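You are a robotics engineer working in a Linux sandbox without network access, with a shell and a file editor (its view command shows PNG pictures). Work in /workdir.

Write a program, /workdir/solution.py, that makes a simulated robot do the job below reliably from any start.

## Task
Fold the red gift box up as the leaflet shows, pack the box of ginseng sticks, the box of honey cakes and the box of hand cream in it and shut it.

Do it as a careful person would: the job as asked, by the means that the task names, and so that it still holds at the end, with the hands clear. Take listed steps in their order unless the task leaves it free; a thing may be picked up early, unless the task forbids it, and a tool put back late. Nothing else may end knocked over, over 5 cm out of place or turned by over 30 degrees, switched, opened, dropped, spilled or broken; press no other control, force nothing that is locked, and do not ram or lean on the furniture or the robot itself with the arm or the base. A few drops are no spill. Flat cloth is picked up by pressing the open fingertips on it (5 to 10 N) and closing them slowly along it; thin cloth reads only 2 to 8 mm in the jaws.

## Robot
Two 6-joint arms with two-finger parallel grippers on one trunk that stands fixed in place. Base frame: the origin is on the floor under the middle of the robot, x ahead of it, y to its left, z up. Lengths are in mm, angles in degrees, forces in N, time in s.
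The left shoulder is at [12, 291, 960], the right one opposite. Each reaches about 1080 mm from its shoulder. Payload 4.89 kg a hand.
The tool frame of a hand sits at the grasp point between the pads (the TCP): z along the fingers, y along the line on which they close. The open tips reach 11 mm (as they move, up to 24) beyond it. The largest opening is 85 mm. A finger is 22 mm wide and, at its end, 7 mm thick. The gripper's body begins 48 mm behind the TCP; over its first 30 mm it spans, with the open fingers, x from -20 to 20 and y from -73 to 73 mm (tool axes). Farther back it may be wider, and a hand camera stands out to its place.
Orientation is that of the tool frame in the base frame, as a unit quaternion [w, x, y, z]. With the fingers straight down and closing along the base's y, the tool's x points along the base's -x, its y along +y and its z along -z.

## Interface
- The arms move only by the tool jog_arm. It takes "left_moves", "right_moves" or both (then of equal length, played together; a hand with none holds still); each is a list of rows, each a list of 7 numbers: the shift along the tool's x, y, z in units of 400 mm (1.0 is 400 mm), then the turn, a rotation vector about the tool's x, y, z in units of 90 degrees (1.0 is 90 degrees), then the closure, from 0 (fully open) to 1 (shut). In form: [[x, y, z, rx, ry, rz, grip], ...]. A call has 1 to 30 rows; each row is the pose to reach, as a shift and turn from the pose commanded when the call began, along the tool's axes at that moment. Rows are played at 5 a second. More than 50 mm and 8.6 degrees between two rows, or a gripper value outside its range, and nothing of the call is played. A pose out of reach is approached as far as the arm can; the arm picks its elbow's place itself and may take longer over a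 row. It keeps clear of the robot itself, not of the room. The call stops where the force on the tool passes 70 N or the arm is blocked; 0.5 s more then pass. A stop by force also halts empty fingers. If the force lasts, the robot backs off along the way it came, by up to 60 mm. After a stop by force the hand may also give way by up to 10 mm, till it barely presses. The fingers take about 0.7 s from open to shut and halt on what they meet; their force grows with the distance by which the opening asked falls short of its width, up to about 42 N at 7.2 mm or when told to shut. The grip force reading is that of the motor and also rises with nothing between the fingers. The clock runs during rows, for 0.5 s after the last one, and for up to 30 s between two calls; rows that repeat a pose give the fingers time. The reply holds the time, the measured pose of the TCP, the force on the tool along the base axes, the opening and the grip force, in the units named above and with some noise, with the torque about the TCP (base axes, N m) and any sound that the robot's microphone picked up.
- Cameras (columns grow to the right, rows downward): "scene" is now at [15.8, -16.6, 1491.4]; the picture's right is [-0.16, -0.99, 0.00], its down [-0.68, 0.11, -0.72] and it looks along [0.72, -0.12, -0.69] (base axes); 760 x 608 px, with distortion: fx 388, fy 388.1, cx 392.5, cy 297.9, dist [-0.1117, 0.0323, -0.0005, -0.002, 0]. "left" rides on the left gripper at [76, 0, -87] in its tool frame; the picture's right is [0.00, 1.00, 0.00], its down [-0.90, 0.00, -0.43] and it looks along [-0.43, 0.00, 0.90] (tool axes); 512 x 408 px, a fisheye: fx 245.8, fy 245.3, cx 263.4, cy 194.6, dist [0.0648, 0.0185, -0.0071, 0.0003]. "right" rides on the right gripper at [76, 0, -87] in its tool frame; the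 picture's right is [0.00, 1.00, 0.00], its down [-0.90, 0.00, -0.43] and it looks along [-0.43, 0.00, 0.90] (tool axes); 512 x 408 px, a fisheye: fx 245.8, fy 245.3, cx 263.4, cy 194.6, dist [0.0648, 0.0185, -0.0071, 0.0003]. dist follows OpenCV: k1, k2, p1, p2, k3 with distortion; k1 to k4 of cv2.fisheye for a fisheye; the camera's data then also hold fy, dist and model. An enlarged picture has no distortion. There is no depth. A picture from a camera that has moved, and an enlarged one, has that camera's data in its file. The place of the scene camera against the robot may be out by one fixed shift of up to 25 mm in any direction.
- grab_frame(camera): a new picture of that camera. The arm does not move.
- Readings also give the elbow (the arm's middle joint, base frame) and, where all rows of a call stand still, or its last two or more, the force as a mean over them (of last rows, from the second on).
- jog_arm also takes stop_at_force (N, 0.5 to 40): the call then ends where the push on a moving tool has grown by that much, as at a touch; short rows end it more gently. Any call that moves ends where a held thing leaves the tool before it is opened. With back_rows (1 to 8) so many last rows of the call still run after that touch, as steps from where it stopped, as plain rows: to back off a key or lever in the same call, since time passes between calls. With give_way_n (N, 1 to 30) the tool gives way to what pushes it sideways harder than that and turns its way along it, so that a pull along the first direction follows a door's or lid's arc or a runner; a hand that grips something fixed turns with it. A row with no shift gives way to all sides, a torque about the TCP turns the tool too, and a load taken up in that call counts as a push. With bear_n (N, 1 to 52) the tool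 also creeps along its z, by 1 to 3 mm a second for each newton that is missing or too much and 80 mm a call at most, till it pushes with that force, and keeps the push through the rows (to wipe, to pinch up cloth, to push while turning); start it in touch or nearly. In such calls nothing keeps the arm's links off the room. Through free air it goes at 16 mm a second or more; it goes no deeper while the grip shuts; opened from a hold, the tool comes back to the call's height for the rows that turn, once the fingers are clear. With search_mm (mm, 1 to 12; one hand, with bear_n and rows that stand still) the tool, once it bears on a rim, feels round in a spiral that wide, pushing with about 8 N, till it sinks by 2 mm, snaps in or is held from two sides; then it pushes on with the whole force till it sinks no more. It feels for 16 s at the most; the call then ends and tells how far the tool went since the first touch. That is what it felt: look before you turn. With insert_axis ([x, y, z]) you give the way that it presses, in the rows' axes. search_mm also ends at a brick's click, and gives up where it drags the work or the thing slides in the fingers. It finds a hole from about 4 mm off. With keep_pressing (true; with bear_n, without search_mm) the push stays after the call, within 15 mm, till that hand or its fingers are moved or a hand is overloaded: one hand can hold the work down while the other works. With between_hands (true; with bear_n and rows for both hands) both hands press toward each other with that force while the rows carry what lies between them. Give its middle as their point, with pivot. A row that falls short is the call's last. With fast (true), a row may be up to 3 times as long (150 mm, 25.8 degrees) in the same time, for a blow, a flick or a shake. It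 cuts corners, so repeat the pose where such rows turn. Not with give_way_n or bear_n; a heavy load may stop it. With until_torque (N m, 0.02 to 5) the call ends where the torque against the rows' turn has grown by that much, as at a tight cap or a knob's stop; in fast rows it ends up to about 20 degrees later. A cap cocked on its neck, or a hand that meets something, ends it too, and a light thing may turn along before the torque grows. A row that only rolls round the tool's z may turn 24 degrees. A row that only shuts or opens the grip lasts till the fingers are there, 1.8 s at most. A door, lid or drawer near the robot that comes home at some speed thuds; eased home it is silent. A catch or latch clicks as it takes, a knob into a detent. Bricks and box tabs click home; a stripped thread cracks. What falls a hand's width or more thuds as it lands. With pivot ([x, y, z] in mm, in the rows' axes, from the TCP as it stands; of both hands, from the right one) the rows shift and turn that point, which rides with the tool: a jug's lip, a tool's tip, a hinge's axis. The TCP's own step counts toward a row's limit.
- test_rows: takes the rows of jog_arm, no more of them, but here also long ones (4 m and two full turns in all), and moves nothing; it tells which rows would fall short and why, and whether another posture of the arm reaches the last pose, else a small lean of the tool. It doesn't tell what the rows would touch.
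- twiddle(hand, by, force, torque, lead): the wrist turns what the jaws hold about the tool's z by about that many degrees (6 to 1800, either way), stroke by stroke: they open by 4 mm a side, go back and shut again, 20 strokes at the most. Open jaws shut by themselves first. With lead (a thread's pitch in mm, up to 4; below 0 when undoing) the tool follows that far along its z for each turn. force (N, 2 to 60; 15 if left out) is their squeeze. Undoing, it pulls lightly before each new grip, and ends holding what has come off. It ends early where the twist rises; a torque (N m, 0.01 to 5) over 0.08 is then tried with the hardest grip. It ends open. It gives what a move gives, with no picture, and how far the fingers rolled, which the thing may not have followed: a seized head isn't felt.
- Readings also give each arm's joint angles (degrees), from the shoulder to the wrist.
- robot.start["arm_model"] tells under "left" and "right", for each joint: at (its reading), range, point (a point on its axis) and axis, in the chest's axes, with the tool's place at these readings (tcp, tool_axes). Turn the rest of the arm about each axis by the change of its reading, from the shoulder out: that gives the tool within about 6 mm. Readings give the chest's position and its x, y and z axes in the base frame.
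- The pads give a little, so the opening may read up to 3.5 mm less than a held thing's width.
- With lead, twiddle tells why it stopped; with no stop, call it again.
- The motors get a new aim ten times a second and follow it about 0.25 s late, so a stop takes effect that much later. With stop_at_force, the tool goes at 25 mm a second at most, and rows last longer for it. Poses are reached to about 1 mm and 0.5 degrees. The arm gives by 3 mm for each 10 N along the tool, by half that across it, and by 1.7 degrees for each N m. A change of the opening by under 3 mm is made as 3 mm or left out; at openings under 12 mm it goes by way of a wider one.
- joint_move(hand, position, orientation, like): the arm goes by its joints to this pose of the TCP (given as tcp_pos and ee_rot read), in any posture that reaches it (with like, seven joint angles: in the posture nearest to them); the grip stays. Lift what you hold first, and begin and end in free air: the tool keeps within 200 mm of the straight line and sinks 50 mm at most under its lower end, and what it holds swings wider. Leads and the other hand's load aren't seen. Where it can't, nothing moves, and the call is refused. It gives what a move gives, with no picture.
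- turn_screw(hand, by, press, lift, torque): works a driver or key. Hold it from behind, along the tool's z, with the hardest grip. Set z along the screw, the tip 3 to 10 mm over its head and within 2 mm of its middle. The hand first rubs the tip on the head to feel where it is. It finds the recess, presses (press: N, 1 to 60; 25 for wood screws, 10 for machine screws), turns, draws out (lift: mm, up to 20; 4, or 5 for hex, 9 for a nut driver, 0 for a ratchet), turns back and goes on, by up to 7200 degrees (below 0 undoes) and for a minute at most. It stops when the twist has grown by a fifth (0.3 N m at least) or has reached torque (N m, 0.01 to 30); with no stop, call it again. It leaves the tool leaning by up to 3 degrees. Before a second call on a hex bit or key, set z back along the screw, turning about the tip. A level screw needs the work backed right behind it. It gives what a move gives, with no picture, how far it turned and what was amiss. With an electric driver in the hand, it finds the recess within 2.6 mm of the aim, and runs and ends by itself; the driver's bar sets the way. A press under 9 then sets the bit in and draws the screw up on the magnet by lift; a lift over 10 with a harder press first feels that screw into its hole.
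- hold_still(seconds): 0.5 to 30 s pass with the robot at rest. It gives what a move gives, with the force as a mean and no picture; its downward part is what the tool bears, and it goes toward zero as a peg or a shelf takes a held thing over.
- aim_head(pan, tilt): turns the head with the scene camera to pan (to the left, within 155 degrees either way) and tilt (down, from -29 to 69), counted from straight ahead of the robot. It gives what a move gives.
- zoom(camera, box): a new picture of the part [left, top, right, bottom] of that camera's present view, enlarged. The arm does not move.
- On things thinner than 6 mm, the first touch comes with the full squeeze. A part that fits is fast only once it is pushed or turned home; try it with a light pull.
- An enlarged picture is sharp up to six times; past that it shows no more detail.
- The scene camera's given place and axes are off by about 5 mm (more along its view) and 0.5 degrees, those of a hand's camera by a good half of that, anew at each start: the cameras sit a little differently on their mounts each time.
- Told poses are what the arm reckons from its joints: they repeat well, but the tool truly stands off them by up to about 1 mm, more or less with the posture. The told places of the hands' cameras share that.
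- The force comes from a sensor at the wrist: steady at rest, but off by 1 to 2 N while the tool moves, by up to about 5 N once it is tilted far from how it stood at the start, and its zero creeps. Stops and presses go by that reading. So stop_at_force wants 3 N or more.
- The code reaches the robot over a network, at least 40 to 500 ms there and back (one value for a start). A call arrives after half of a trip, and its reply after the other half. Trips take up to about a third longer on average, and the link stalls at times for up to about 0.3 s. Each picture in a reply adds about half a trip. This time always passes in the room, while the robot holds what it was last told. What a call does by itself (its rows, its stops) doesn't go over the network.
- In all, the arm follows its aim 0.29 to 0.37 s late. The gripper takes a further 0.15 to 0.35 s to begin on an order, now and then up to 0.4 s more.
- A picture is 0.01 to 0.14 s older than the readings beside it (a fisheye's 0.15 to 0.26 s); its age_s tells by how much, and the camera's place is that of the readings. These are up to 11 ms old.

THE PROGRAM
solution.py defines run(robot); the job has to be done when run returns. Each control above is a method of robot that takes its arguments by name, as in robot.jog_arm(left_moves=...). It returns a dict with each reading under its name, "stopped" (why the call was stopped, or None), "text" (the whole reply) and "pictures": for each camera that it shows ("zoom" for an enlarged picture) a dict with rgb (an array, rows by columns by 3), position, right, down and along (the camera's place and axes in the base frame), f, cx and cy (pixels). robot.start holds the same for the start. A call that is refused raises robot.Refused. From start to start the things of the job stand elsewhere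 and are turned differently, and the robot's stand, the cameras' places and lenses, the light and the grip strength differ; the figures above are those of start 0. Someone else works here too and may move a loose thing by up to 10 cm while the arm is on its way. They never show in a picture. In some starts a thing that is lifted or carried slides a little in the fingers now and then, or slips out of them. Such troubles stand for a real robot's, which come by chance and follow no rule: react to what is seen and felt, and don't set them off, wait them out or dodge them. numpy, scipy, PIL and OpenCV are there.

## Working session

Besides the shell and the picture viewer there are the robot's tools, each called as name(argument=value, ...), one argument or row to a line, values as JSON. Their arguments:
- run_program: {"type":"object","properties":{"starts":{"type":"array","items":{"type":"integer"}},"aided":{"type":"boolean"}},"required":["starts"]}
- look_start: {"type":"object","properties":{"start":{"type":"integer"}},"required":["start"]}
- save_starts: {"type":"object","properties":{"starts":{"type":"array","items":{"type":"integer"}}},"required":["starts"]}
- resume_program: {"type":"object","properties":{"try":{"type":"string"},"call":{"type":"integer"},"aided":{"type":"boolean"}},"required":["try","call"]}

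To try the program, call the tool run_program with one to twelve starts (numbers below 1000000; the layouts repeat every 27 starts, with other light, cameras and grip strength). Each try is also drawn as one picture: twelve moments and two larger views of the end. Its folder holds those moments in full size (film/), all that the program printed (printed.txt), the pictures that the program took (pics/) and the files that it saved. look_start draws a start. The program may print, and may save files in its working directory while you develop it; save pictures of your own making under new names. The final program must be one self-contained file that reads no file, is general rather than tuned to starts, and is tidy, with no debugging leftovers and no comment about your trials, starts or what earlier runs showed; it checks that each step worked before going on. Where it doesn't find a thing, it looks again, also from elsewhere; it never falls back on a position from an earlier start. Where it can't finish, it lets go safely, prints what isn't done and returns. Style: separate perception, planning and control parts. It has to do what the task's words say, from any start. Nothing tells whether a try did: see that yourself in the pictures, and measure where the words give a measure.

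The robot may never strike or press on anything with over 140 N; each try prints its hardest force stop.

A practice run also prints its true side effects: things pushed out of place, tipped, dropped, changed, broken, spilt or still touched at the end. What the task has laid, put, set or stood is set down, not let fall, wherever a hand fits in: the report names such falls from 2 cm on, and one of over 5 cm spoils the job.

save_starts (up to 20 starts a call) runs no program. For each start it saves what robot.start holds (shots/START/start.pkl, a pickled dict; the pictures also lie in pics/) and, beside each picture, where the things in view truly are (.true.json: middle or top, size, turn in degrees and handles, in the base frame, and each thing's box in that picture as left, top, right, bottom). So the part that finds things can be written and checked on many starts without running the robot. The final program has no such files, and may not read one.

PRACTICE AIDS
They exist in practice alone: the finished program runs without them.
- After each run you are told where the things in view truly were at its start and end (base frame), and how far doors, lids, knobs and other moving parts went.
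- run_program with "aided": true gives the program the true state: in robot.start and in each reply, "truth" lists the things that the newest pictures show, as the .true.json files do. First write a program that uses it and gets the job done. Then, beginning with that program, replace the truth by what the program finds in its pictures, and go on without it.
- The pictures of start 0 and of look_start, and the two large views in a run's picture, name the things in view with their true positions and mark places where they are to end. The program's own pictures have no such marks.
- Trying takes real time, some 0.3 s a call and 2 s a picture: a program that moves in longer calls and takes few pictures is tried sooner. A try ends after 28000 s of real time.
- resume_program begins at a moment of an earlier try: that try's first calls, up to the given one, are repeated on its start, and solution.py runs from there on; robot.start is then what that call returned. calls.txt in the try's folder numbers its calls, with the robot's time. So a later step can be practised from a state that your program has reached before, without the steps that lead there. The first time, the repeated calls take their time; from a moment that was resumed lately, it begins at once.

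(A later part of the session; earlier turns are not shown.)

```bash
cd /workdir && cat src/e_job.py
```

```text
# ======================================================================================
# The job
# ======================================================================================

TRIES = 4


class Job:
    def __init__(self, robot):
        self.home = Box(WORKPLACE + ROUGH_TABLE_HEIGHT * Z, WORKPLACE_YAW)
        self.eyes, self.arms = Eyes(robot), Arms(robot, self.home)
        self.models = {hand: Arm(robot.start["arm_model"][name], robot.start["chest position"])
                       for hand, name in SIDE.items()}
        self.held = None        # the hold that keeps the box still
        self.vacated = self.beside_tray()       # a free spot for a good
        self.failures = 0       # of the present step
        self.troubles = (Mishap, robot.Refused)

    @property
    def box(self):
        return self.arms.frame

    @box.setter
    def box(self, box):
        self.arms.frame = box

    def steps(self):
        steps = [("slide the blank to the workplace", self.place_blank), ("crease the front wall", self.crease_front),
                 ("raise the lid end", self.raise_back), ("fold up the front wall", self.fold_front),
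                 ("fold up the back wall", self.fold_back)]
        steps += [(f"turn in the {SIDE[side]} {WALL[wall]} ear", partial(self.fold_ear, side, wall))
                  for side in (RIGHT, LEFT) for wall in WALL]
        steps += [("set the front and back walls upright", self.square_walls)]
        for side, name in SIDE.items():
            steps += [(f"raise the {name} outer wall", partial(self.lift_side, side)),
                      (f"lock the {name} inner wall", partial(self.tuck_side, side))]
        steps += [(f"pack the {good.name}", partial(self.pack, good)) for good in GOODS]
        steps += [(f"turn in the {SIDE[side]} wing", partial(self.fold_wing, side)) for side in (RIGHT, LEFT)]
        return steps + [("crease the flap", self.crease_flap), ("shut the lid", self.shut_lid)]

    def attempt(self, name, step):
        for self.failures in range(TRIES):
            try:
                step()
                return True
            except self.troubles as trouble:
                print(f"Could not {name}: {trouble}")
                self.stand_clear()
        return False

    # --- Looking, holding and letting go.

    def look(self):
        self.box = self.eyes.track(self.box, {})

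    def confirm(self, name, usual, least, low=0.0):
        """Measures the fold that has just been made."""
        self.box = self.eyes.track(self.box.folded({name: usual}), {name: (low, usual + 10)})
        if self.box.folds[name] < least:
            raise Mishap(f"the {name} panel is folded by only {self.box.folds[name]:.0f} degrees")

    def at_home(self, pose):
        return pose.in_base(self.home).in_frame(self.box)

    def is_home(self):
        return np.linalg.norm((self.box.origin - self.home.origin)[:2]) < 18 and abs(self.box.yaw - self.home.yaw) < 5

    def watch(self, hand, *way):
        self.arms.go(hand, *way, self.at_home(watch_pose(hand)))

    def hold(self, hold):
        """Changes to this hold. Returns whether the box may have shifted."""
        if self.held is hold:
            return False
        if self.held and self.held.hand == hold.hand:
            self.lift_off(hold.clearance)
            self.arms.go(hold.hand, hold.pose.level(hold.clearance))
        else:
            self.let_go()
            self.come_over(hold.hand, hold.pose.level(130))
        self.held = hold
        self.arms.press(hold.hand, hold.pose, hold.force)
        return True

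    def pinch(self, pinch):
        if self.held is pinch:
            return
        self.let_go()
        hand, pose = pinch
        self.arms.go(hand, pose.moved(hand * 60, -50, 90))
        self.come_over(hand, pose.backed(58))
        self.held = pinch
        if not self.arms.go(hand, pose.backed(23), pose, limit=8):
            raise Mishap("a finger has met the side wall")
        self.arms.set_gap(hand, 0)
        self.arms.go(hand, pose.opened(0).moved(z=-3), step=2)
        if not 5 < self.arms.gap(hand) < 15:
            raise Mishap("the side wall isn't between the fingers")
        self.look()

    def come_over(self, hand, pose):
        """Brings the hand to a pose over the box, and makes sure that the box is still there."""
        for _ in range(3):
            self.arms.go(hand, pose)
            self.look()
            if np.linalg.norm(self.arms.pose(hand).tip - pose.tip) < 1.5:
                return
        self.arms.go(hand, pose)

    def lift_off(self, height):
        hand, pose = self.held.hand, self.arms.pose(self.held.hand)
        self.held = None
        self.arms.go(hand, pose.moved(z=14), step=5)
        self.arms.go(hand, pose.level(height))

    def let_go(self):
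        held = self.held
        if isinstance(held, Pinch):
            self.held = None
            self.arms.set_gap(held.hand, held.pose.gap)
            self.arms.go(held.hand, held.pose.backed(58), held.pose.moved(held.hand * 140, -50, 90), step=25)
        elif held:
            self.lift_off(130)
        if held:
            self.watch(held.hand)

    def stand_clear(self):
        """Takes both hands away from the work, whatever state they are in."""
        def withdraw(hand):
            if self.arms.gap(hand) > self.arms.pose(hand).gap + 2:
                self.arms.set_gap(hand, min(self.arms.gap(hand) + 20, FULL_GAP))
            pose = self.arms.pose(hand)
            if np.linalg.norm(pose.tip - self.at_home(watch_pose(hand)).tip) > 20:
                pose = pose.backed(50)
                height = OVER_LID if abs(pose.tip[0]) < 170 and self.box.folds["back"] > 60 else 150
                self.arms.go(hand, pose, pose.level(max(pose.tip[2], height)), step=15)

        free = [hand for hand in SIDE if not self.held or hand != self.held.hand]
        for action in [partial(move, hand) for hand in free for move in (withdraw, self.watch)] + [self.let_go]:
            for _ in range(2):
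                try:
                    action()
                    break
                except self.troubles as trouble:
                    print(f"While taking the hands away: {trouble}")

    # --- The flat blank.

    def place_blank(self):
        self.box, view = self.eyes.find_blank(self.home.origin + 100 * X)
        diagonal = self.choose_diagonal(view)
        for _ in range(5):
            if self.slide(diagonal):
                break
        self.eyes.aim(self.box.to_base(vec(0, 60, 0)))
        self.arms.go_together({hand: [calibration_pose(hand)] for hand in SIDE})
        self.look()
        views = self.eyes.box_views(self.box)[:2]
        if not self.is_home():
            raise Mishap("the blank has not come along")
        self.arms.go_together({hand: [self.at_home(watch_pose(hand))] for hand in SIDE})
        flat = Box(self.box.origin * (1, 1, 0) + self.home.origin * Z, self.box.yaw)
        self.box = self.eyes.calibrate(flat, views + self.eyes.box_views(flat)[:2])

    def choose_diagonal(self, view):
        """The pair of corners that both arms reach and that has most table round it."""
        def merit(diagonal):
            poses = {hand: cage_pose(hand, diagonal, 50, 12) for hand in SIDE}
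            return (all(self.models[hand].reaches(pose.in_base(self.box)) for hand, pose in poses.items()),
                    min(table_share(view, seen.origin, [pose.level(0).in_base(seen).tip for pose in poses.values()])))

        seen = self.box
        self.arms.go_together({hand: [overview_pose(hand)] for hand in SIDE})
        self.look()
        return sorted((FRONT, BACK), key=merit, reverse=True)[self.failures // 2]

    def slide(self, diagonal):
        """The right hand pushes, and bears lightly on the table so as not to climb the card's edge.
        The left one moves away from the robot, where it would chatter, and only skims.
        Returns False if a hand has ridden up on the card."""
        arms = self.arms

        def cage(height, slack):
            return {hand: [cage_pose(hand, diagonal, height, slack)] for hand in SIDE}

        for _ in range(3):
            arms.go_together(cage(45, 12))
            before = self.box
            self.look()
            if np.linalg.norm(self.box.origin - before.origin) < 6:
                break
        touch, zeros = arms.land({hand: way[0] for hand, way in cage(0, 12).items()}, 2.5)
        table = self.box.origin[2] + np.mean([arms.tip(hand)[2] for hand in SIDE])
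        self.home = replace(self.home, origin=WORKPLACE + table * Z)
        skim = {hand: cage_pose(hand, diagonal, touch[hand] + (0.4 if hand == LEFT else -0.7)) for hand in SIDE}
        arms.go_together({hand: [pose] for hand, pose in skim.items()}, step=4)
        way, caged = slide_way(self.box), True
        while way and caged:
            leg, way = way[:12], way[12:]
            skim[LEFT] = skim[LEFT].moved(z=max(0, (arms.force(LEFT) - zeros[LEFT])[2] - 1) / STIFFNESS)
            arms.go_together({hand: [pose.in_base(place).in_frame(self.box) for place in leg]
                              for hand, pose in skim.items()})
            self.box = leg[-1]
            caged = all(arms.tip(hand)[2] < touch[hand] + 2 for hand in SIDE)
        arms.go_together({hand: [cage_pose(hand, diagonal, touch[hand] + 4, 4)] for hand in SIDE})
        arms.go_together(cage(60, 6))
        return caged

    # --- Front and back walls.

    def crease_front(self):
        if not self.is_home():
            self.place_blank()
        self.hold(HOLD_FOR_CREASE)
        if not self.is_home():
            raise Mishap("the blank has been moved")
        self.look()
        squeeze = self.arms.bear_on_edge(RIGHT, front_edge_pose, 14 + self.failures, -Y)
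        edge, off = partial(front_edge_pose, squeeze=squeeze), front_edge_pose(18, -10)
        self.arms.go(RIGHT, *arc(edge, 0, 42, 3), edge(42), edge(42))
        self.watch(RIGHT, *arc(edge, 42, 21, 3), front_edge_pose(18, 0), off, off.moved(z=60), off.moved(x=150, z=110))
        self.confirm("front", 16, 10)

    def raise_back(self):
        """Pressing the creased front wall flat tips the lid's end up, so that a finger gets under it."""
        lies_flat = self.box.folds["back"] < 12
        if lies_flat and self.failures:
            self.crease_front()
        start = 2.5 if lies_flat else self.box.folds["back"] - 8
        under = under_wing_pose(start)
        self.arms.go(RIGHT, under.moved(x=57 if lies_flat else 90, z=100))
        self.hold(HOLD_TO_TIP if lies_flat else HOLD_FOR_LID)
        self.arms.go(RIGHT, self.arms.pose(RIGHT).moved(z=-100), under.moved(x=4), step=15)
        self.hold(HOLD_FOR_LID)
        self.arms.go(RIGHT, *arc(under_wing_pose, start, max(start, 20), 1.1), *arc(under_wing_pose, 20, 102, 5.2))
        self.arms.wait(5)
        self.watch(RIGHT, *arc(under_wing_pose, 102, 42, 6), under_wing_pose(42).moved(x=90, z=20))
        self.box = self.box.folded({"front": 11})
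        self.confirm("back", 47, 36)

    def fold_front(self):
        self.hold(HOLD_FOR_FRONT)
        self.look()
        start = max(8, self.box.folds["front"] - 12)
        under, off = front_push_pose(start), front_release_pose(78)
        before = under.moved(18, -24)
        self.arms.go(RIGHT, before.moved(x=60, z=120), before.moved(z=20), before, under, step=30)
        self.arms.go(RIGHT, *arc(front_push_pose, start, 96, 5), *arc(front_push_pose, 96, 155, 3.3))
        self.arms.wait(8)
        self.watch(RIGHT, *arc(front_release_pose, 155, 78, 6.5), off.moved(25, -32, 55), off.moved(x=150, z=90))
        self.box = self.box.folded({"left front ear": -21, "right front ear": -21})
        self.confirm("front", 88, 74)

    def fold_back(self):
        self.hold(HOLD_FOR_BACK)
        self.look()
        start = min(self.box.folds["back"] - 10, 65)
        behind = back_push_pose(start)
        self.arms.go(RIGHT, Pose(vec(280, 100, 130), upright(-60, 45, 10), 0.0), behind.moved(x=70, z=25), behind)
        self.arms.go(RIGHT, *arc(back_push_pose, start, 100, 5.4), *arc(back_push_pose, 100, 136, 3))
        self.arms.go(RIGHT, *arc(back_push_pose, 136, 157, 1.8))
        self.arms.wait(8)
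        self.watch(RIGHT, *arc(back_push_pose, 157, 78, 3.5), back_push_pose(78).moved(x=90, z=30))
        self.box = self.box.folded({"front": 82, "left back ear": -17, "right back ear": -17})
        self.confirm("back", 88, 74, low=30)

    def fold_ear(self, side, wall):
        if self.hold(HOLD_FOR_BACK if side == RIGHT else HOLD_ASTRIDE[RIGHT]):
            self.look()
        push = partial(ear_push_pose, side, wall)
        outside, off = push(-10).moved(y=wall * 35), push(76)
        self.arms.go(side, outside.moved(x=side * 70, z=70), outside.moved(x=side * 30, z=20), outside)
        self.arms.go(side, *arc(push, -20, 90, 7.4), *arc(push, 90, 154, 4.3))
        self.arms.wait(6)
        self.watch(side, *arc(push, 154, 76, 6.5), off.moved(x=side * 40, z=20), off.moved(x=side * 90, z=70))
        self.box = self.box.folded({WALL[wall]: 81})
        self.confirm(f"{SIDE[side]} {WALL[wall]} ear", 87, 65, low=-30)

    def square_walls(self):
        """Pushing the ears leaves the walls leaning out, where the ears would be in the side wall's way."""
        if self.hold(HOLD_ASTRIDE[RIGHT]):
            self.look()
        for wall in (BACK, FRONT):
            push = partial(wall_push_pose, LEFT, wall)
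            self.arms.go(LEFT, push(68).moved(x=-90, z=30), push(68), *arc(push, 68, 95, 3.4), push(95), push(95))
            self.arms.go(LEFT, *arc(push, 95, 75, 4), push(75).moved(x=-90, z=30))
        self.watch(LEFT)
        self.box = self.box.folded({"back": 89})
        self.confirm("front", 89, 83, low=70)

    # --- Side walls.

    def lift_side(self, side):
        if self.hold(HOLD_ASTRIDE[-side]):
            self.look()
        squeeze = self.arms.bear_on_edge(side, partial(side_edge_pose, side), 8 + 2 * self.failures, side * X)
        lift = partial(side_lift_pose, side)
        self.arms.go(side, *arc(partial(side_edge_pose, side, squeeze=squeeze), 0, 45, 3))
        self.arms.go(side, lift(20), step=5)
        self.arms.go(side, *arc(lift, 20, 100, 5), lift(100), lift(100))
        self.watch(side, *arc(lift, 100, 36, 8), lift(36).moved(x=side * 45, z=45))
        self.box = self.box.folded({f"{SIDE[side]} inner": 5})
        self.confirm(f"{SIDE[side]} outer", 42, 25)

    def tuck_side(self, side):
        arms = self.arms
        outer, strip, inner = (f"{SIDE[side]} {part}" for part in ("outer", "strip", "inner"))
        if self.hold(HOLD_ASTRIDE[-side]):
            self.look()
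        if self.failures:
            sprung = self.box.folded({outer: 45, strip: 45, inner: 45})
            self.box = self.eyes.track(sprung, {inner: (-45, 135), outer: (20, 95)})
        clicks, stood = arms.clicks, self.box.folds[outer] > 80
        if not stood:
            self.bend_inner_wall(side, self.box.folds[outer], self.box.folds[strip] + self.box.folds[inner])
            self.squeeze_side(side)
        self.box = self.box.folded({outer: 90, strip: 90, inner: 90})
        arms.go(side, side_seat_pose(side, 120, 40).moved(y=-10))
        arms.set_gap(side, 0)
        arms.go(side, side_seat_pose(side, 84, 0))
        arms.go(side, side_seat_pose(side, 67, 0), step=1.5)
        self.watch(side, side_seat_pose(side, 130, 0).moved(y=-10))
        if arms.clicks == clicks and not stood:
            raise Mishap("the tabs have not clicked")
        self.confirm(outer, 90, 83, low=30)

    def bend_inner_wall(self, side, outer, bend):
        arms, tuck = self.arms, partial(side_tuck_pose, side)
        if bend < 70:
            lift, bend = partial(side_raise_pose, side, max(bend - 10, 0)), max(bend + 7, 30)
            arms.go(side, lift(outer - 4).moved(x=side * 50, z=20), lift(outer - 4), *arc(lift, outer - 4, 97, 5))
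        else:
            lift, bend = partial(side_catch_pose, side), 84
            arms.go(side, lift(outer - 6).backed(70), lift(outer - 6), *arc(lift, outer - 6, 90, 5))
        arms.go(side, tuck(bend), *arc(tuck, bend, 90, 6))
        arms.go(side, *arc(tuck, 90, 180, 3))

    def squeeze_side(self, side):
        """The tabs may wedge on the floor short of their slots; rocking the hand lifts them along."""
        for lean in (0, 9, 13, 16):
            self.arms.go(side, *[side_seat_pose(side, 24, 0, lean)] * 3, *[side_seat_pose(side, 24, 0)] * 2)
            if self.arms.gap(side) < 12:
                break
        self.arms.set_gap(side, 40)

    # --- The goods.

    def pack(self, good):
        self.let_go()
        self.arms.go(RIGHT, self.at_home(ASIDE))
        self.look()
        layer = GOODS.index(good)
        if self.failures and self.lies_in_box(good, layer):
            return
        grasp, spot = self.pick_up(good, self.search_good(good))
        if grasp.skew or grasp.by_far_end:
            spot = self.beside_tray() if grasp.by_far_end else self.vacated
            self.put_down(grasp, spot)
            grasp, spot = self.pick_up(good, spot)
        self.vacated = spot
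        try:
            self.put_in(grasp, release_pose(grasp, layer))
        except Mishap:
            if self.holds(good):
                self.take_back(grasp)
            raise
        self.arms.go(RIGHT, self.arms.pose(RIGHT).backed(100), step=20)
        if not self.lies_in_box(good, layer):
            raise Mishap("it isn't seen in the box")

    def beside_tray(self):
        return Spot(self.home.to_base(BESIDE_TRAY.middle), self.home.yaw + BESIDE_TRAY.heading)

    def put_in(self, grasp, release):
        self.carry(grasp, grasp.pose(1).moved(*(40 * Z - 30 * direction(grasp.heading))), *carry_way(grasp))
        for _ in range(3):
            self.look()
            if np.linalg.norm(self.arms.pose(RIGHT).tip - carry_way(grasp)[-1].tip) < 10:
                break
            self.carry(grasp, carry_way(grasp)[-1])
        self.carry(grasp, release.moved(0, -7, 80), release.moved(0, -1.7, 20), step=15)
        self.arms.go(RIGHT, release, step=5, limit=5)
        self.arms.set_gap(RIGHT, grasp.good.width + 6)

    def take_back(self, grasp):
        here = self.arms.pose(RIGHT)
        way = [pose for pose in carry_way(grasp)[::-1] if pose.tip[0] > here.tip[0]]
        if way:
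            self.carry(grasp, here.level(max(here.tip[2], way[0].tip[2]) + 15), *way, step=20)
        self.put_down(grasp, self.vacated)

    def lies_in_box(self, good, layer):
        height = CARD + (layer + 1) * GOOD_HEIGHT
        self.arms.go(RIGHT, self.at_home(ASIDE))
        if self.eyes.sees_in_box(good, self.box, height):
            return True
        self.arms.go(RIGHT, OVER_BOX)
        seen = self.eyes.sees_in_box(good, self.box, height, RIGHT)
        self.arms.go(RIGHT, self.at_home(ASIDE))
        return seen

    def pick_up(self, good, spot):
        arms = self.arms
        grasp, spot = self.close_in(good, spot)
        if not arms.go(RIGHT, grasp.pose(), step=5, limit=6) and arms.tip(RIGHT)[2] > grasp.pose().tip[2] + 5:
            raise Mishap("a finger has come down on something")
        arms.go(RIGHT, *arc(grasp.pose, 0, 1, 0.12 if grasp.skew else 1), *[grasp.pose(1)] * 3)
        self.carry(grasp, grasp.pose(1).moved(z=15), step=8)
        return grasp, spot

    def close_in(self, good, spot):
        """Brings the open fingers just over the good, and looks at it again on the way and from there."""
        near = False
        for _ in range(8):
            grasp = plan_grasp(self.models[RIGHT], self.box, good, spot)
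            self.arms.go(RIGHT, grasp.pose().moved(z=25) if near else grasp.hover())
            seen = self.eyes.spot_from_hand(RIGHT, good, spot.middle)
            if seen is None and not near:
                raise Mishap("it isn't under the hand")
            offset = np.linalg.norm(seen.middle - spot.middle) if seen else np.inf
            if near and offset < 6:
                return grasp, spot
            near, spot = offset < 12, seen or spot
        raise Mishap("it doesn't stay in its place")

    def search_good(self, good):
        top = self.home.origin + (TRAY_FLOOR + GOOD_HEIGHT) * Z
        for shift in GOODS_SEARCH:
            spot = self.eyes.spot_from_head(good, top + shift, 330)
            if spot:
                return spot
        for shift in GOODS_SEARCH:
            self.arms.go(RIGHT, self.at_home(survey_pose(self.home.from_base(top + shift))))
            spot = self.eyes.spot_from_hand(RIGHT, good, top + shift)
            if spot:
                return spot
        raise Mishap("it is nowhere to be seen")

    def carry(self, grasp, *poses, **options):
        for pose in poses:
            self.arms.go(RIGHT, pose, **options)
            if not self.holds(grasp.good):
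                raise Mishap("it isn't in the fingers")

    def holds(self, good):
        return self.arms.pose(RIGHT).gap < good.width and abs(self.arms.gap(RIGHT) - good.width + 1) < 4

    def put_down(self, grasp, spot):
        """Sets the good down at a free spot, to take it anew."""
        down = square_grasp(self.box, grasp.good, spot, grasp.pitch).pose(1).level(grasp.pose(1).tip[2])
        self.carry(grasp, down.moved(z=15), step=15)
        self.arms.go(RIGHT, down.moved(z=-TRAY_FLOOR), step=3, limit=4)
        self.arms.set_gap(RIGHT, grasp.good.width + 16)
        self.arms.go(RIGHT, self.arms.pose(RIGHT).moved(z=40))

    # --- The lid.

    def fold_wing(self, side):
        if side == RIGHT:
            self.watch(RIGHT)
        self.pinch(PINCH[-side])
        push = partial(wing_push_pose, side)
        turned = Pose(vec(side * 260, -20, 170), upright(outward_of(side), 45, outward_of(side)), 56.0)
        self.arms.go(side, turned, push(-22).moved(x=side * 70, z=30), push(-22))
        self.arms.go(side, *arc(push, -22, 90, 5.6), *arc(push, 90, 163, 3.7))
        self.arms.wait(6)
        self.watch(side, *arc(push, 163, 84, 5.7), push(84).moved(x=side * 60, z=20))
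        self.confirm(f"{SIDE[side]} wing", 96, 85, low=-10)

    def crease_flap(self):
        self.pinch(PINCH[RIGHT])
        start = self.box.folds["flap"] if self.box.folds["flap"] > 10 else 0
        wide = fork_pose(start).opened(36)
        self.arms.go(LEFT, BESIDE_LID, wide.backed(60), wide)
        self.arms.set_gap(LEFT, 7)
        self.arms.go(LEFT, *arc(fork_pose, start, 30, 2.5), *arc(fork_pose, 30, 84, 4.5))
        self.arms.wait(4)
        self.arms.go(LEFT, *arc(fork_pose, 84, 42, 4.2))
        self.arms.set_gap(LEFT, 36)
        self.watch(LEFT, self.arms.pose(LEFT).backed(55), BESIDE_LID)
        self.confirm("flap", 36, 22)

    def shut_lid(self):
        arms = self.arms
        self.let_go()
        if self.failures:
            self.find_lid()
        if self.box.folds["lid"] > 20 and self.box.folds["flap"] < 80:
            self.reopen_lid()
        if self.box.folds["lid"] < 20:
            self.tuck_flap()
        else:
            self.come_over(LEFT, lid_push_pose(FLAP_INSIDE + 6).moved(z=50))
        self.push_lid(lid_push_pose(FLAP_INSIDE + 6), *arc(lid_push_pose, FLAP_INSIDE + 6, 93, 2))
        arms.wait(6)
        arms.go(LEFT, lid_push_pose(93).moved(z=20), step=4)
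        self.watch(LEFT, lid_push_pose(93).moved(-150, 0, 90))
        self.box = self.box.folded({"left wing": 94, "right wing": 94})
        self.find_lid()
        if self.box.folds["lid"] < 75 or not self.lid_is_level():
            raise Mishap("it stands ajar")

    def tuck_flap(self):
        """The push on the flap would shift the box, so the right hand stands behind it."""
        arms, push, start = self.arms, partial(flap_push_pose, self.box.folds), self.box.folds["flap"]
        arms.go(LEFT, BESIDE_LID)
        self.come_over(LEFT, push(start).moved(z=30))
        arms.go(RIGHT, *WAY_BEHIND_BOX, step=25)
        arms.go(LEFT, push(start), *arc(push, start, 110, 4))
        arms.go(LEFT, *arc(straddle_pose, LID_GIVE, 45, 2.5))
        self.push_lid(*arc(straddle_pose, 45, FLAP_INSIDE, 2.5),
                      *arc(lid_push_pose, FLAP_INSIDE, FLAP_INSIDE + 6, 0.75))
        self.watch(RIGHT, *WAY_BEHIND_BOX[::-1])

    def push_lid(self, *poses):
        if not self.arms.go(LEFT, *poses, limit=20):
            raise Mishap("the flap or a wing has caught on the rim")

    def reopen_lid(self):
        """For a flap that has come down outside the front wall."""
        self.hold(HOLD_ON_RIM)
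        start, lift = self.box.folds["lid"] + 8, partial(lid_lift_pose, self.box.folds["flap"])
        self.arms.go(LEFT, lift(start).moved(x=-90), lift(start), *arc(lift, start, -34, 4))
        self.arms.wait(8)
        self.watch(LEFT, *arc(lift, -34, 10, 5), lift(10).moved(x=-110))
        self.let_go()
        self.find_lid()
        if self.box.folds["lid"] > 8:
            raise Mishap("the lid doesn't stay open")

    def find_lid(self):
        """The lid is either down with its flap inside, or has sprung up with it."""
        try:
            self.box = self.eyes.track(self.box.folded({"lid": 89, "flap": 90}), {"lid": (65, 95)})
        except Mishap:
            self.box = self.eyes.track(self.box.folded({"lid": 54, "flap": 54}), {"lid": (-20, 80), "flap": (20, 78)})

    def lid_is_level(self):
        self.arms.go_together({hand: [low_watch_pose(hand)] for hand in SIDE})
        level = any(self.eyes.sees_past(hand, self.box.to_base(over_far_corner(hand))) for hand in SIDE)
        self.arms.go_together({hand: [self.at_home(watch_pose(hand))] for hand in SIDE})
        return level


def run(robot):
    job = Job(robot)
    steps = job.steps()
    for index, (name, step) in enumerate(steps):
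        if not job.attempt(name, step):
            print("Not done: " + "; ".join(name for name, _ in steps[index:]))
            return
    print("The gift box is folded, packed and shut.")
```

```bash
cd /workdir && cat src/c_plan.py
```

```text
# ======================================================================================
# Planning: the poses of the hands, in the box frame
# ======================================================================================

FULL_GAP = 85.0
PAD_HALF_WIDTH, PAD_THICKNESS = 11.0, 7.0
WORKPLACE = vec(585, 60, 0)     # here both arms reach the box from all sides
WORKPLACE_YAW = -90.0
TURNING_PLACE = vec(570, 5, 0)


class Pose(NamedTuple):
    """The point between the ends of the fingertips, the tool's axes as columns, and the opening."""
    tip: np.ndarray
    axes: np.ndarray
    gap: float

    @property
    def tcp(self):
        return self.tip - self.axes[:, 2] * tip_reach(self.gap)

    def at(self, x, y, z):
        return self._replace(tip=vec(x, y, z))

    def level(self, z):
        return self.at(*self.tip[:2], z)

    def moved(self, x=0.0, y=0.0, z=0.0):
        return self._replace(tip=self.tip + (x, y, z))

    def backed(self, distance):
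        return self._replace(tip=self.tip - distance * self.axes[:, 2])

    def opened(self, gap):
        return self._replace(gap=gap)

    def in_base(self, frame):
        return Pose(frame.to_base(self.tip), frame.axes @ self.axes, self.gap)

    def in_frame(self, frame):
        return Pose(frame.from_base(self.tip), frame.axes.T @ self.axes, self.gap)


def tip_reach(gap):
    """How far the fingertips stand beyond the TCP."""
    return np.sqrt(57.5 ** 2 - (gap / 2 - 5.7) ** 2) - 33


def upright(heading, lean=0.0, towards=0.0):
    """Fingers down with the camera on the side `heading`; the wrist leans to the side `towards`."""
    return turn(direction(towards + 90), lean) @ turn(Z, heading) @ np.diag([1.0, -1, -1])


def slanted(lean, towards):
    return sind(lean) * direction(towards) + cosd(lean) * Z


def aimed(shaft, closing, camera):
    """Tool axes from the line from tip to wrist, the rough closing line and the rough side of the camera."""
    z = -unit(np.asarray(shaft, float))
    y = unit(closing - z * (z @ closing))
    y *= np.sign(np.cross(y, z) @ camera)
    return np.stack([np.cross(y, z), y, z], 1)


def pad_at(point, axes, gap, outward):
    """Open fingers; the end of the pad that lies towards `outward` is at the point."""
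    return Pose(point - axes[:, 1] * np.sign(axes[:, 1] @ outward) * gap / 2, axes, gap)


def end_at(point, normal, axes):
    """Shut fingers; their end touches a plane through the point from the side of its normal."""
    margin = PAD_THICKNESS * abs(normal @ axes[:, 1]) + PAD_HALF_WIDTH * abs(normal @ axes[:, 0])
    return Pose(point + normal * margin, axes, 0.0)


def standing_at(point, axes, gap):
    """The lowest corner of the fingertips is level with the point."""
    drop = PAD_HALF_WIDTH * abs(axes[2, 0]) + (gap / 2 + PAD_THICKNESS) * abs(axes[2, 1])
    return Pose(point + drop * Z, axes, gap)


def arc(pose_at, start, end, step):
    return [pose_at(angle) for angle in np.linspace(start, end, int(np.ceil(abs(end - start) / step)) + 1)[1:]]


def outward_of(side):
    return 90 - 90 * side


def watch_pose(hand):
    """Beside the box, with the camera on it and the arm out of the head's view."""
    return Pose(vec(hand * 270, -40, 165), upright(-90, 30, outward_of(hand)), 50.0)


def low_watch_pose(hand):
    """The camera looks along the top of the box."""
    return Pose(vec(hand * 200, 0, 60), upright(-90, 55, outward_of(hand)), 50.0)


def overview_pose(hand):
    return Pose(vec(hand * 120, 0, 150), upright(-90), 0.0)


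def calibration_pose(hand):
    return Pose(vec(hand * 130, 90, 170), upright(45 if hand == RIGHT else -200), FULL_GAP)


class Arm:
    """The kinematics of one arm, to tell what it reaches."""

    def __init__(self, model, chest):
        moving = [k for k, (low, high) in enumerate(model["range"]) if high > low]
        self.rest, self.limits, self.points, self.axes = (
            np.array(model[key], float)[moving] for key in ("at", "range", "point", "axis"))
        self.points, self.axes = self.points + chest, unit(self.axes)
        self.tcp, self.tool = np.add(model["tcp"], chest), np.transpose(model["tool_axes"])

    def forward(self, joints):
        rotation, shift, points, axes = np.eye(3), np.zeros(3), [], []
        for point, axis, angle in zip(self.points, self.axes, joints - self.rest):
            points.append(rotation @ point + shift)
            axes.append(rotation @ axis)
            swing = turn(axis, angle)
            rotation, shift = rotation @ swing, rotation @ (point - swing @ point) + shift
        return rotation @ self.tcp + shift, rotation @ self.tool, np.array(points), np.array(axes)

    def reaches(self, pose, margin=12.0):
        """Whether the arm gets to a pose in the base frame, and could still stretch by the margin."""
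        goal = pose.tcp + margin * unit((pose.tcp - self.points[0]) * (1, 1, 0))
        joints = self.rest.copy()
        for _ in range(60):
            tcp, tool, points, axes = self.forward(joints)
            error = np.r_[goal - tcp, 300 * cv2.Rodrigues(pose.axes @ tool.T)[0].ravel()]
            if np.linalg.norm(error) < 1:
                return True
            jacobian = np.vstack([np.cross(axes, tcp - points).T, 300 * axes.T])
            step = np.degrees(jacobian.T @ np.linalg.solve(jacobian @ jacobian.T + 25 * np.eye(6), error))
            joints = np.clip(joints + step * min(1, 15 / abs(step).max()), *(self.limits + (4, -4)).T)
        return False


# --- Sliding the blank: a shut hand stands in each of two opposite corners of its outline.

def cage_pose(hand, diagonal, height, slack=1.0):
    return Pose(vec(hand * (156 + slack), hand * diagonal * (71.5 + slack), height), upright(-90), 0.0)


def slide_way(box):
    """The blank's places on its way to the workplace; it turns where the lid has room to swing."""
    floor = box.origin * Z
    stations = [(box.origin, box.yaw), (TURNING_PLACE + floor, box.yaw),
                (TURNING_PLACE + floor, min(box.yaw, -65)), (WORKPLACE + floor, WORKPLACE_YAW)]
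    if np.linalg.norm(box.origin - stations[-1][0]) < 50 and box.yaw < -70:
        del stations[1:3]
    way = []
    for (here, yaw), (there, next_yaw) in zip(stations, stations[1:]):
        count = int(max(np.linalg.norm(there - here) / 6, abs(next_yaw - yaw) / 1.8)) + 1
        way += [Box(here + (there - here) * k / count, yaw + (next_yaw - yaw) * k / count) for k in range(1, count + 1)]
    return way


# --- Holding the box while the other hand folds.

class Hold(NamedTuple):
    """Open fingertips that press the card on the table, and the height at which the hand comes over."""
    hand: int
    pose: Pose
    force: float
    clearance: float


class Pinch(NamedTuple):
    """Fingers round a finished side wall."""
    hand: int
    pose: Pose


def hold_at(hand, x, y, axes, gap, force, clearance):
    return Hold(hand, standing_at(vec(x, y, CARD), axes, gap), force, clearance)


HOLD_FOR_CREASE = hold_at(LEFT, 15, 20, upright(-90, 22, 110), 85, 30, 80)
HOLD_TO_TIP = hold_at(LEFT, -20, -112, upright(-90), 60, 12, 80)
HOLD_FOR_LID = hold_at(LEFT, 5, 0, upright(-90, 24, -120), 85, 25, 60)
HOLD_FOR_FRONT = hold_at(LEFT, -50, 29, upright(-90), 70, 28, 40)
HOLD_FOR_BACK = hold_at(LEFT, -195, 0, upright(180, 15, 180), 85, 28, 130)
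HOLD_ASTRIDE = {hand: hold_at(hand, hand * 92, -2, turn(X, 6) @ upright(-90, 1.5, outward_of(-hand)), 54, 30, 130)
                for hand in SIDE}
HOLD_ON_RIM = Hold(RIGHT, standing_at(vec(92, -40, RIM_Z), upright(-90, 40, 0), 0), 12, 130)
PINCH = {hand: Pinch(hand, Pose(vec(hand * 95, -27, 60), upright(-90, 20, -90), 34.0)) for hand in SIDE}


# --- Front and back walls with their ears. A crease keeps about six tenths of the angle at which
# it is held for some seconds, so each is bent well past the square.

def wall_inward(wall, angle):
    return vec(0, -wall * sind(angle), cosd(angle))


def wall_point(wall, angle, radius, inward=0.0, x=0.0):
    return (vec(x, wall * (WALL_Y + radius * cosd(angle)), CARD / 2 + radius * sind(angle))
            + inward * wall_inward(wall, angle))


def front_edge_pose(angle, squeeze):
    """A pad pressed on the front wall's edge, which it lifts by friction."""
    return pad_at(wall_point(FRONT, angle, 75.5 - squeeze, -1.2, 26), upright(0, 7, -90), 36, -Y)


def under_wing_pose(angle):
    """A finger under the lid's right wing, which raises the lid and the back wall together."""
    radius, gap = np.interp(angle, [90, 125], [138, 100]), np.interp(angle, [110, 145], [50, 35])
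    lean = np.interp(angle, [2.5, 6, 10, 15, 40, 90, 160], [55, 65, 73, 77, 74, 65, 63])
    x = np.interp(angle, [2.5, 6, 10, 15], [128, 122, 110, 97])
    inward = wall_inward(BACK, angle)
    axes = aimed(slanted(lean, 0), inward, vec(cosd(lean) * sind(angle), -cosd(angle), -sind(lean) * sind(angle)))
    return pad_at(wall_point(BACK, angle, radius, -CARD / 2, x), axes, gap, -inward)


def front_push_pose(angle, gap=30.0):
    shaft = slanted(np.interp(angle, [35, 90, 150, 170], [54, 42, 30, 28]),
                    np.interp(angle, [35, 90, 150], [-52, -50, -52]))
    axes = aimed(shaft, wall_inward(FRONT, min(angle, 75)), X)
    corner = PAD_HALF_WIDTH * abs(axes[:, 0] @ wall_inward(FRONT, angle)) * (angle > 30)
    return pad_at(wall_point(FRONT, angle, 62, -CARD / 2 - corner, 62), axes, gap, -Y - Z)


def front_release_pose(angle):
    return front_push_pose(angle, np.interp(angle, [90, 120], [55, 30]))


def back_push_pose(angle):
    def between(*values):
        return np.interp(angle, [40, 90, 105, 120, 136, 172], values)

    outward, up = -wall_inward(BACK, angle), vec(0, cosd(angle), sind(angle))
    steepness, sweep = between(0, 4, 14, 28, 46, 72), between(38, 28, 30, 33, 36, 20)
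    shaft = cosd(steepness) * (cosd(sweep) * X + sind(sweep) * up) + sind(steepness) * outward
    share = between(0, 0, 0, 0.3, 0.7, 1)
    axes = aimed(shaft, np.cross(shaft, (1 - share) * outward + share * Y), vec(0, -1, 0.3))
    point = wall_point(BACK, angle, between(125, 125, 118, 98, 62, 62), -CARD / 2, between(122, 118, 84, 70, 62, 50))
    return end_at(point, outward, axes)


def from_side(side, wall, lean, swing):
    return aimed(slanted(lean, swing) * (side, wall, 1), Z, -Y)


def ear_push_pose(side, wall, angle):
    def point(outside):
        return wall_point(wall, 88, 14, 36 * sind(angle) - outside * cosd(angle),
                          side * (EAR_X + 36 * cosd(angle) + outside * sind(angle)))

    axes = from_side(side, wall, 52, np.interp(angle, [0, 90, 130, 165], [8, 4, -8, -21]))
    return end_at(point(CARD / 2), point(1) - point(0), axes)


def wall_push_pose(side, wall, angle):
    return end_at(wall_point(wall, angle, 48, -CARD / 2, side * 80), -wall_inward(wall, angle),
                  from_side(side, wall, 62, 8))


# --- Side walls.

def side_axes(side, lean, forward=6.0):
    return turn(X, forward) @ upright(-90, lean, outward_of(side))


def side_edge_pose(side, angle, squeeze):
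    """A pad pressed on the inner wall's edge, which it lifts by friction."""
    radius = 77 - squeeze
    point = vec(side * (177 + radius * cosd(angle) + 1.2 * sind(angle)), 0,
                CARD / 2 + radius * sind(angle) - 1.2 * cosd(angle))
    return pad_at(point, side_axes(side, 7 + 0.9 * angle, min(0.3 * angle, 6)), 36, side * X)


def side_lift_pose(side, angle):
    """The same pad, now under the inner wall, turning both walls about the outer one's hinge."""
    radius = np.interp(angle, [20, 45], [121, 126])
    point = vec(side * (SIDE_X + radius * cosd(angle)), 0, CARD / 2 + radius * sind(angle))
    return pad_at(point, side_axes(side, np.interp(angle, [45, 100], [45, 25])), 36, side * X)


def inner_wall_point(side, outer, bend, length, outside):
    """A point on the inner wall, which is bent against the outer one at both edges of the strip between them."""
    reach = 75 * direction(outer) + 6.8 * direction(outer + bend / 2) + length * direction(outer + bend)
    x, z, _ = reach + outside * direction(outer + bend - 90)
    return vec(side * (SIDE_X + x), 0, CARD / 2 + z)


def side_raise_pose(side, bend, outer):
    """The back of the inner finger behind both walls."""
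    lean = np.interp(outer, [45, 100], [45, 35])
    point = inner_wall_point(side, outer, bend, 46, 0) + PAD_THICKNESS * vec(side * cosd(lean), 0, -sind(lean))
    return pad_at(point, side_axes(side, lean), 70, -side * X)


def side_catch_pose(side, outer):
    """For an inner wall that is bent over already: the outer finger raises the outer wall."""
    point = vec(side * (SIDE_X + 62 * cosd(outer) + 2 * sind(outer)), 0, CARD / 2 + 62 * sind(outer) - 2 * cosd(outer))
    return pad_at(point, side_axes(side, np.interp(outer, [40, 90], [55, 25])), FULL_GAP, side * X)


def side_tuck_pose(side, bend):
    """The inner finger takes the inner wall over and down; the other one backs the outer wall."""
    lean = np.interp(bend, [30, 60, 90, 110, 150, 180], [33, 25, 20, 17, 6, 0])
    point = inner_wall_point(side, 90, bend, 54, CARD / 2 + PAD_THICKNESS * max(0, cosd(bend + lean)))
    return pad_at(point, side_axes(side, lean), min(70, (SIDE_X + 2 - side * point[0]) / cosd(lean)), -side * X)


def side_seat_pose(side, height, gap, lean=0.0):
    return Pose(vec(side * (95 - lean / 3), 0, height), side_axes(side, lean), gap)


# --- The lid with its wings and its flap.

OVER_LID = 300.0
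BESIDE_LID = Pose(vec(-230, -20, OVER_LID), upright(180), 36.0)
BEHIND_BOX = end_at(vec(10, WALL_Y + CARD / 2, 35), Y, from_side(RIGHT, BACK, 58, 45))
WAY_BEHIND_BOX = [BEHIND_BOX.moved(170, 20, 50), BEHIND_BOX.moved(30, 20, 10), BEHIND_BOX]
LID_GIVE = 8.0          # how far the lid leans while the flap is being bent
FLAP_INSIDE = 70.0      # the lid's angle at which the flap's end is well under the rim


def wing_push_pose(side, angle):
    """The front finger pushes the wing; from the square on, the other one backs the lid."""
    point = vec(side * (WING_X + 48 * cosd(angle) + 1.5 * sind(angle)),
                WALL_Y - 48 * sind(angle) + 1.5 * cosd(angle) + np.interp(angle, [80, 100], [7, 0]), RIM_Z + 62)
    swing = np.interp(angle, [0, 70], [20, 0])
    axes = aimed(slanted(60, swing) * (side, 1, 1), direction(swing + 90) * (side, 1, 1), -Z)
    gap = np.interp(angle, [80, 95], [56, WALL_Y + 2.5 - point[1]])
    return pad_at(point + axes[:, 0] * PAD_HALF_WIDTH, axes, gap, -Y)


def along_lid(angle, length, outside=0.0):
    return vec(0, outside * cosd(angle) - length * sind(angle), length * cosd(angle) + outside * sind(angle))


def lid_point(lid, radius, outside=0.0):
    return vec(0, WALL_Y, RIM_Z) + along_lid(lid, radius, outside)


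def flap_point(lid, flap, radius, outside=0.0):
    return lid_point(lid, LID_LENGTH) + along_lid(lid + flap, radius, outside)


def fork_pose(flap):
    """The flap lies loosely between the fingers, which turn it like a fork."""
    return Pose(flap_point(0, flap, 34) - 25 * X, upright(180, flap, -90), 7.0)


def flap_push_pose(rest, flap):
    """From their angles at rest the lid gives way a little, while the finger slides in from the flap's end."""
    lid, radius = (np.interp(flap - rest["flap"], [0, 25], ends) for ends in ([rest["lid"], LID_GIVE], [60, 46]))
    point = flap_point(lid, flap, radius, CARD / 2) + Y * np.interp(lid + flap, [75, 90], [7, 0])
    axes = upright(180, np.interp(flap, [70, 110], [0, -12]), -90)
    return pad_at(point, axes, np.interp(flap, [80, 110], [FULL_GAP, 62]), -Y)


def straddle_pose(lid):
    """One finger on the flap and one on the lid keep the flap bent in while the lid comes down."""
    flap = np.interp(lid, [LID_GIVE, 20, 60, FLAP_INSIDE], [110, 114, 114, 107])
    front = flap_point(lid, flap, np.interp(lid, [58, FLAP_INSIDE], [46, 30]), CARD / 2)
    back = lid_point(lid, 72, CARD / 2)
    span = back - front
    return Pose((front + back) / 2, upright(180, np.degrees(np.arctan2(span[2], span[1])), -90), np.linalg.norm(span))


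def lid_push_pose(lid):
    """With the flap's end inside the box the front finger lets go, and the other one shuts the lid."""
    start, share = straddle_pose(FLAP_INSIDE), np.interp(lid - FLAP_INSIDE, [0, 6], [1, 0])
    lean = share * np.degrees(np.arcsin(abs(start.axes[2, 1])))
    return pad_at(lid_point(lid, 72, CARD / 2), upright(180, lean, -90), FULL_GAP + share * (start.gap - FULL_GAP), Y)


def lid_lift_pose(flap, lid):
    """A finger under the flap's left end opens the lid again."""
    point = flap_point(lid, flap, 35, -CARD / 2) - 68 * X
    return end_at(point, -along_lid(lid + flap, 0, 1), aimed(slanted(80, 180), along_lid(lid + flap, 1), Y + Z))


def over_far_corner(hand):
    """Points that a shut lid leaves free."""
    return np.array([lid_point(90, radius, 7.5) - hand * 82 * X for radius in range(94, 112, 2)])


# --- The goods. The gripper is too wide to go deep into the box, so it takes a good by its near
# end and sets the far end down first.

GRIP_INSET = 16.0
SQUEEZE = 8.0
LOWEST_TIP = 43.0
STEEPEST_IN_BOX = 22.0
ASIDE = Pose(vec(430, -60, 200), upright(0), 60.0)
OVER_BOX = Pose(vec(-30, -25, 170), upright(0, 15, 180), FULL_GAP)
BESIDE_TRAY = Spot(vec(330, 180, GOOD_HEIGHT), 50.0)
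GOODS_SEARCH = [vec(370, -370, 0), vec(130, -230, 0)]     # from the workplace, in the base frame


def survey_pose(point):
    """The right hand's camera looks down on the point."""
    return Pose((point - 130 * direction(75)) * (1, 1, 0) + 200 * Z, upright(75, 32, 255), FULL_GAP)


class Grasp(NamedTuple):
    """The good's middle and heading; the hand's pitch, and its skew and roll against the good."""
    good: Good
    middle: np.ndarray
    heading: float
    pitch: float
    skew: float = 0.0
    roll: float = 0.0

    @property
    def by_far_end(self):
        return self.pitch < 0

    @property
    def lever(self):
        return 1.5 * GRIP_INSET if self.by_far_end else self.good.length - GRIP_INSET - 0.2 * abs(self.skew)

    def pose(self, closure=0.0):
        """A skew hand swings the good round its far end as it shuts."""
        line, width = self.heading + self.skew, self.good.width
        far_end = self.middle * (1, 1, 0) + direction(self.heading) * self.good.length / 2
        point = far_end - self.lever * direction(self.heading + closure * self.skew) + (TRAY_FLOOR + 2) * Z
        gap = np.interp(closure, [0, 1], [min(FULL_GAP, width + 22 + 0.6 * abs(self.skew)), width - SQUEEZE])
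        return standing_at(point, turn(direction(line), self.roll) @ upright(line, self.pitch, line + 180), gap)

    def hover(self):
        return self.pose().moved(*(90 * Z - (0 if self.by_far_end else 40) * direction(self.heading + self.skew)))


def square_grasp(box, good, spot, pitch):
    return Grasp(good, box.from_base(spot.middle), (spot.heading - box.yaw + 75) % 180 - 75, pitch)


def distance_from_box(pose):
    """Between the hand's shaft and the open box with its wings, as seen from above."""
    return min(np.linalg.norm(np.maximum(abs(pose.backed(length).tip[:2]) - (152, 62), 0)) for length in (0, 60, 120))


def plan_grasp(arm, box, good, spot):
    """The plainest grasp within reach: square to the good if possible, else turned towards the arm.
    A good that has fallen beside the box is taken by its far end."""
    grasps = [square_grasp(box, good, spot, pitch) for pitch in range(16, 35, 3)]
    if distance_from_box(grasps[0].hover()) < 50:
        grasp = grasps[0]._replace(pitch=-12)
        if distance_from_box(grasp.pose()) < 40:
            raise Mishap(f"the {good.name} lies too close to the gift box")
        return grasp
    stretch = grasps[0].middle - box.from_base(arm.points[0])
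    off_line = wrap(np.degrees(np.arctan2(stretch[1], stretch[0])) - grasps[0].heading)
    skew, roll = np.clip(off_line, -35, 35), np.clip(off_line, -10, 10)
    grasps += [grasps[0]._replace(pitch=40, skew=share * skew, roll=share * roll) for share in np.linspace(0.05, 1, 12)]
    for grasp in grasps:
        if all(arm.reaches(grasp.pose().moved(z=z).in_base(box)) for z in (0, 25)):
            return grasp
    raise Mishap(f"the {good.name} is out of reach")


def release_pose(grasp, layer):
    """The good's far end just over the stack."""
    held, stack = grasp.pose(1), CARD + layer * GOOD_HEIGHT
    over = held.tip[2] - TRAY_FLOOR
    dip = max(np.degrees(np.arcsin(max(0, LOWEST_TIP - stack - over - 4) / grasp.lever)), grasp.pitch - STEEPEST_IN_BOX)
    tip = vec(grasp.good.length / 2 - grasp.lever, -4, stack + 3.3 + over * cosd(dip) + grasp.lever * sind(dip))
    return Pose(tip, turn(X, 5) @ upright(0, grasp.pitch - dip, 180), held.gap)


def carry_way(grasp):
    """Low over the table, round the lid's right wing and over the side wall."""
    def pose(x, y, z, heading, roll=0):
        return Pose(vec(x, y, z), turn(X, roll) @ upright(heading, grasp.pitch, heading + 180), grasp.pose(1).gap)

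    return [pose(290, 140, 45, 40), pose(245, 30, 60, 35), pose(190, -10, 115, 10, 5), pose(-15, -10, 115, 0, 5)]
```

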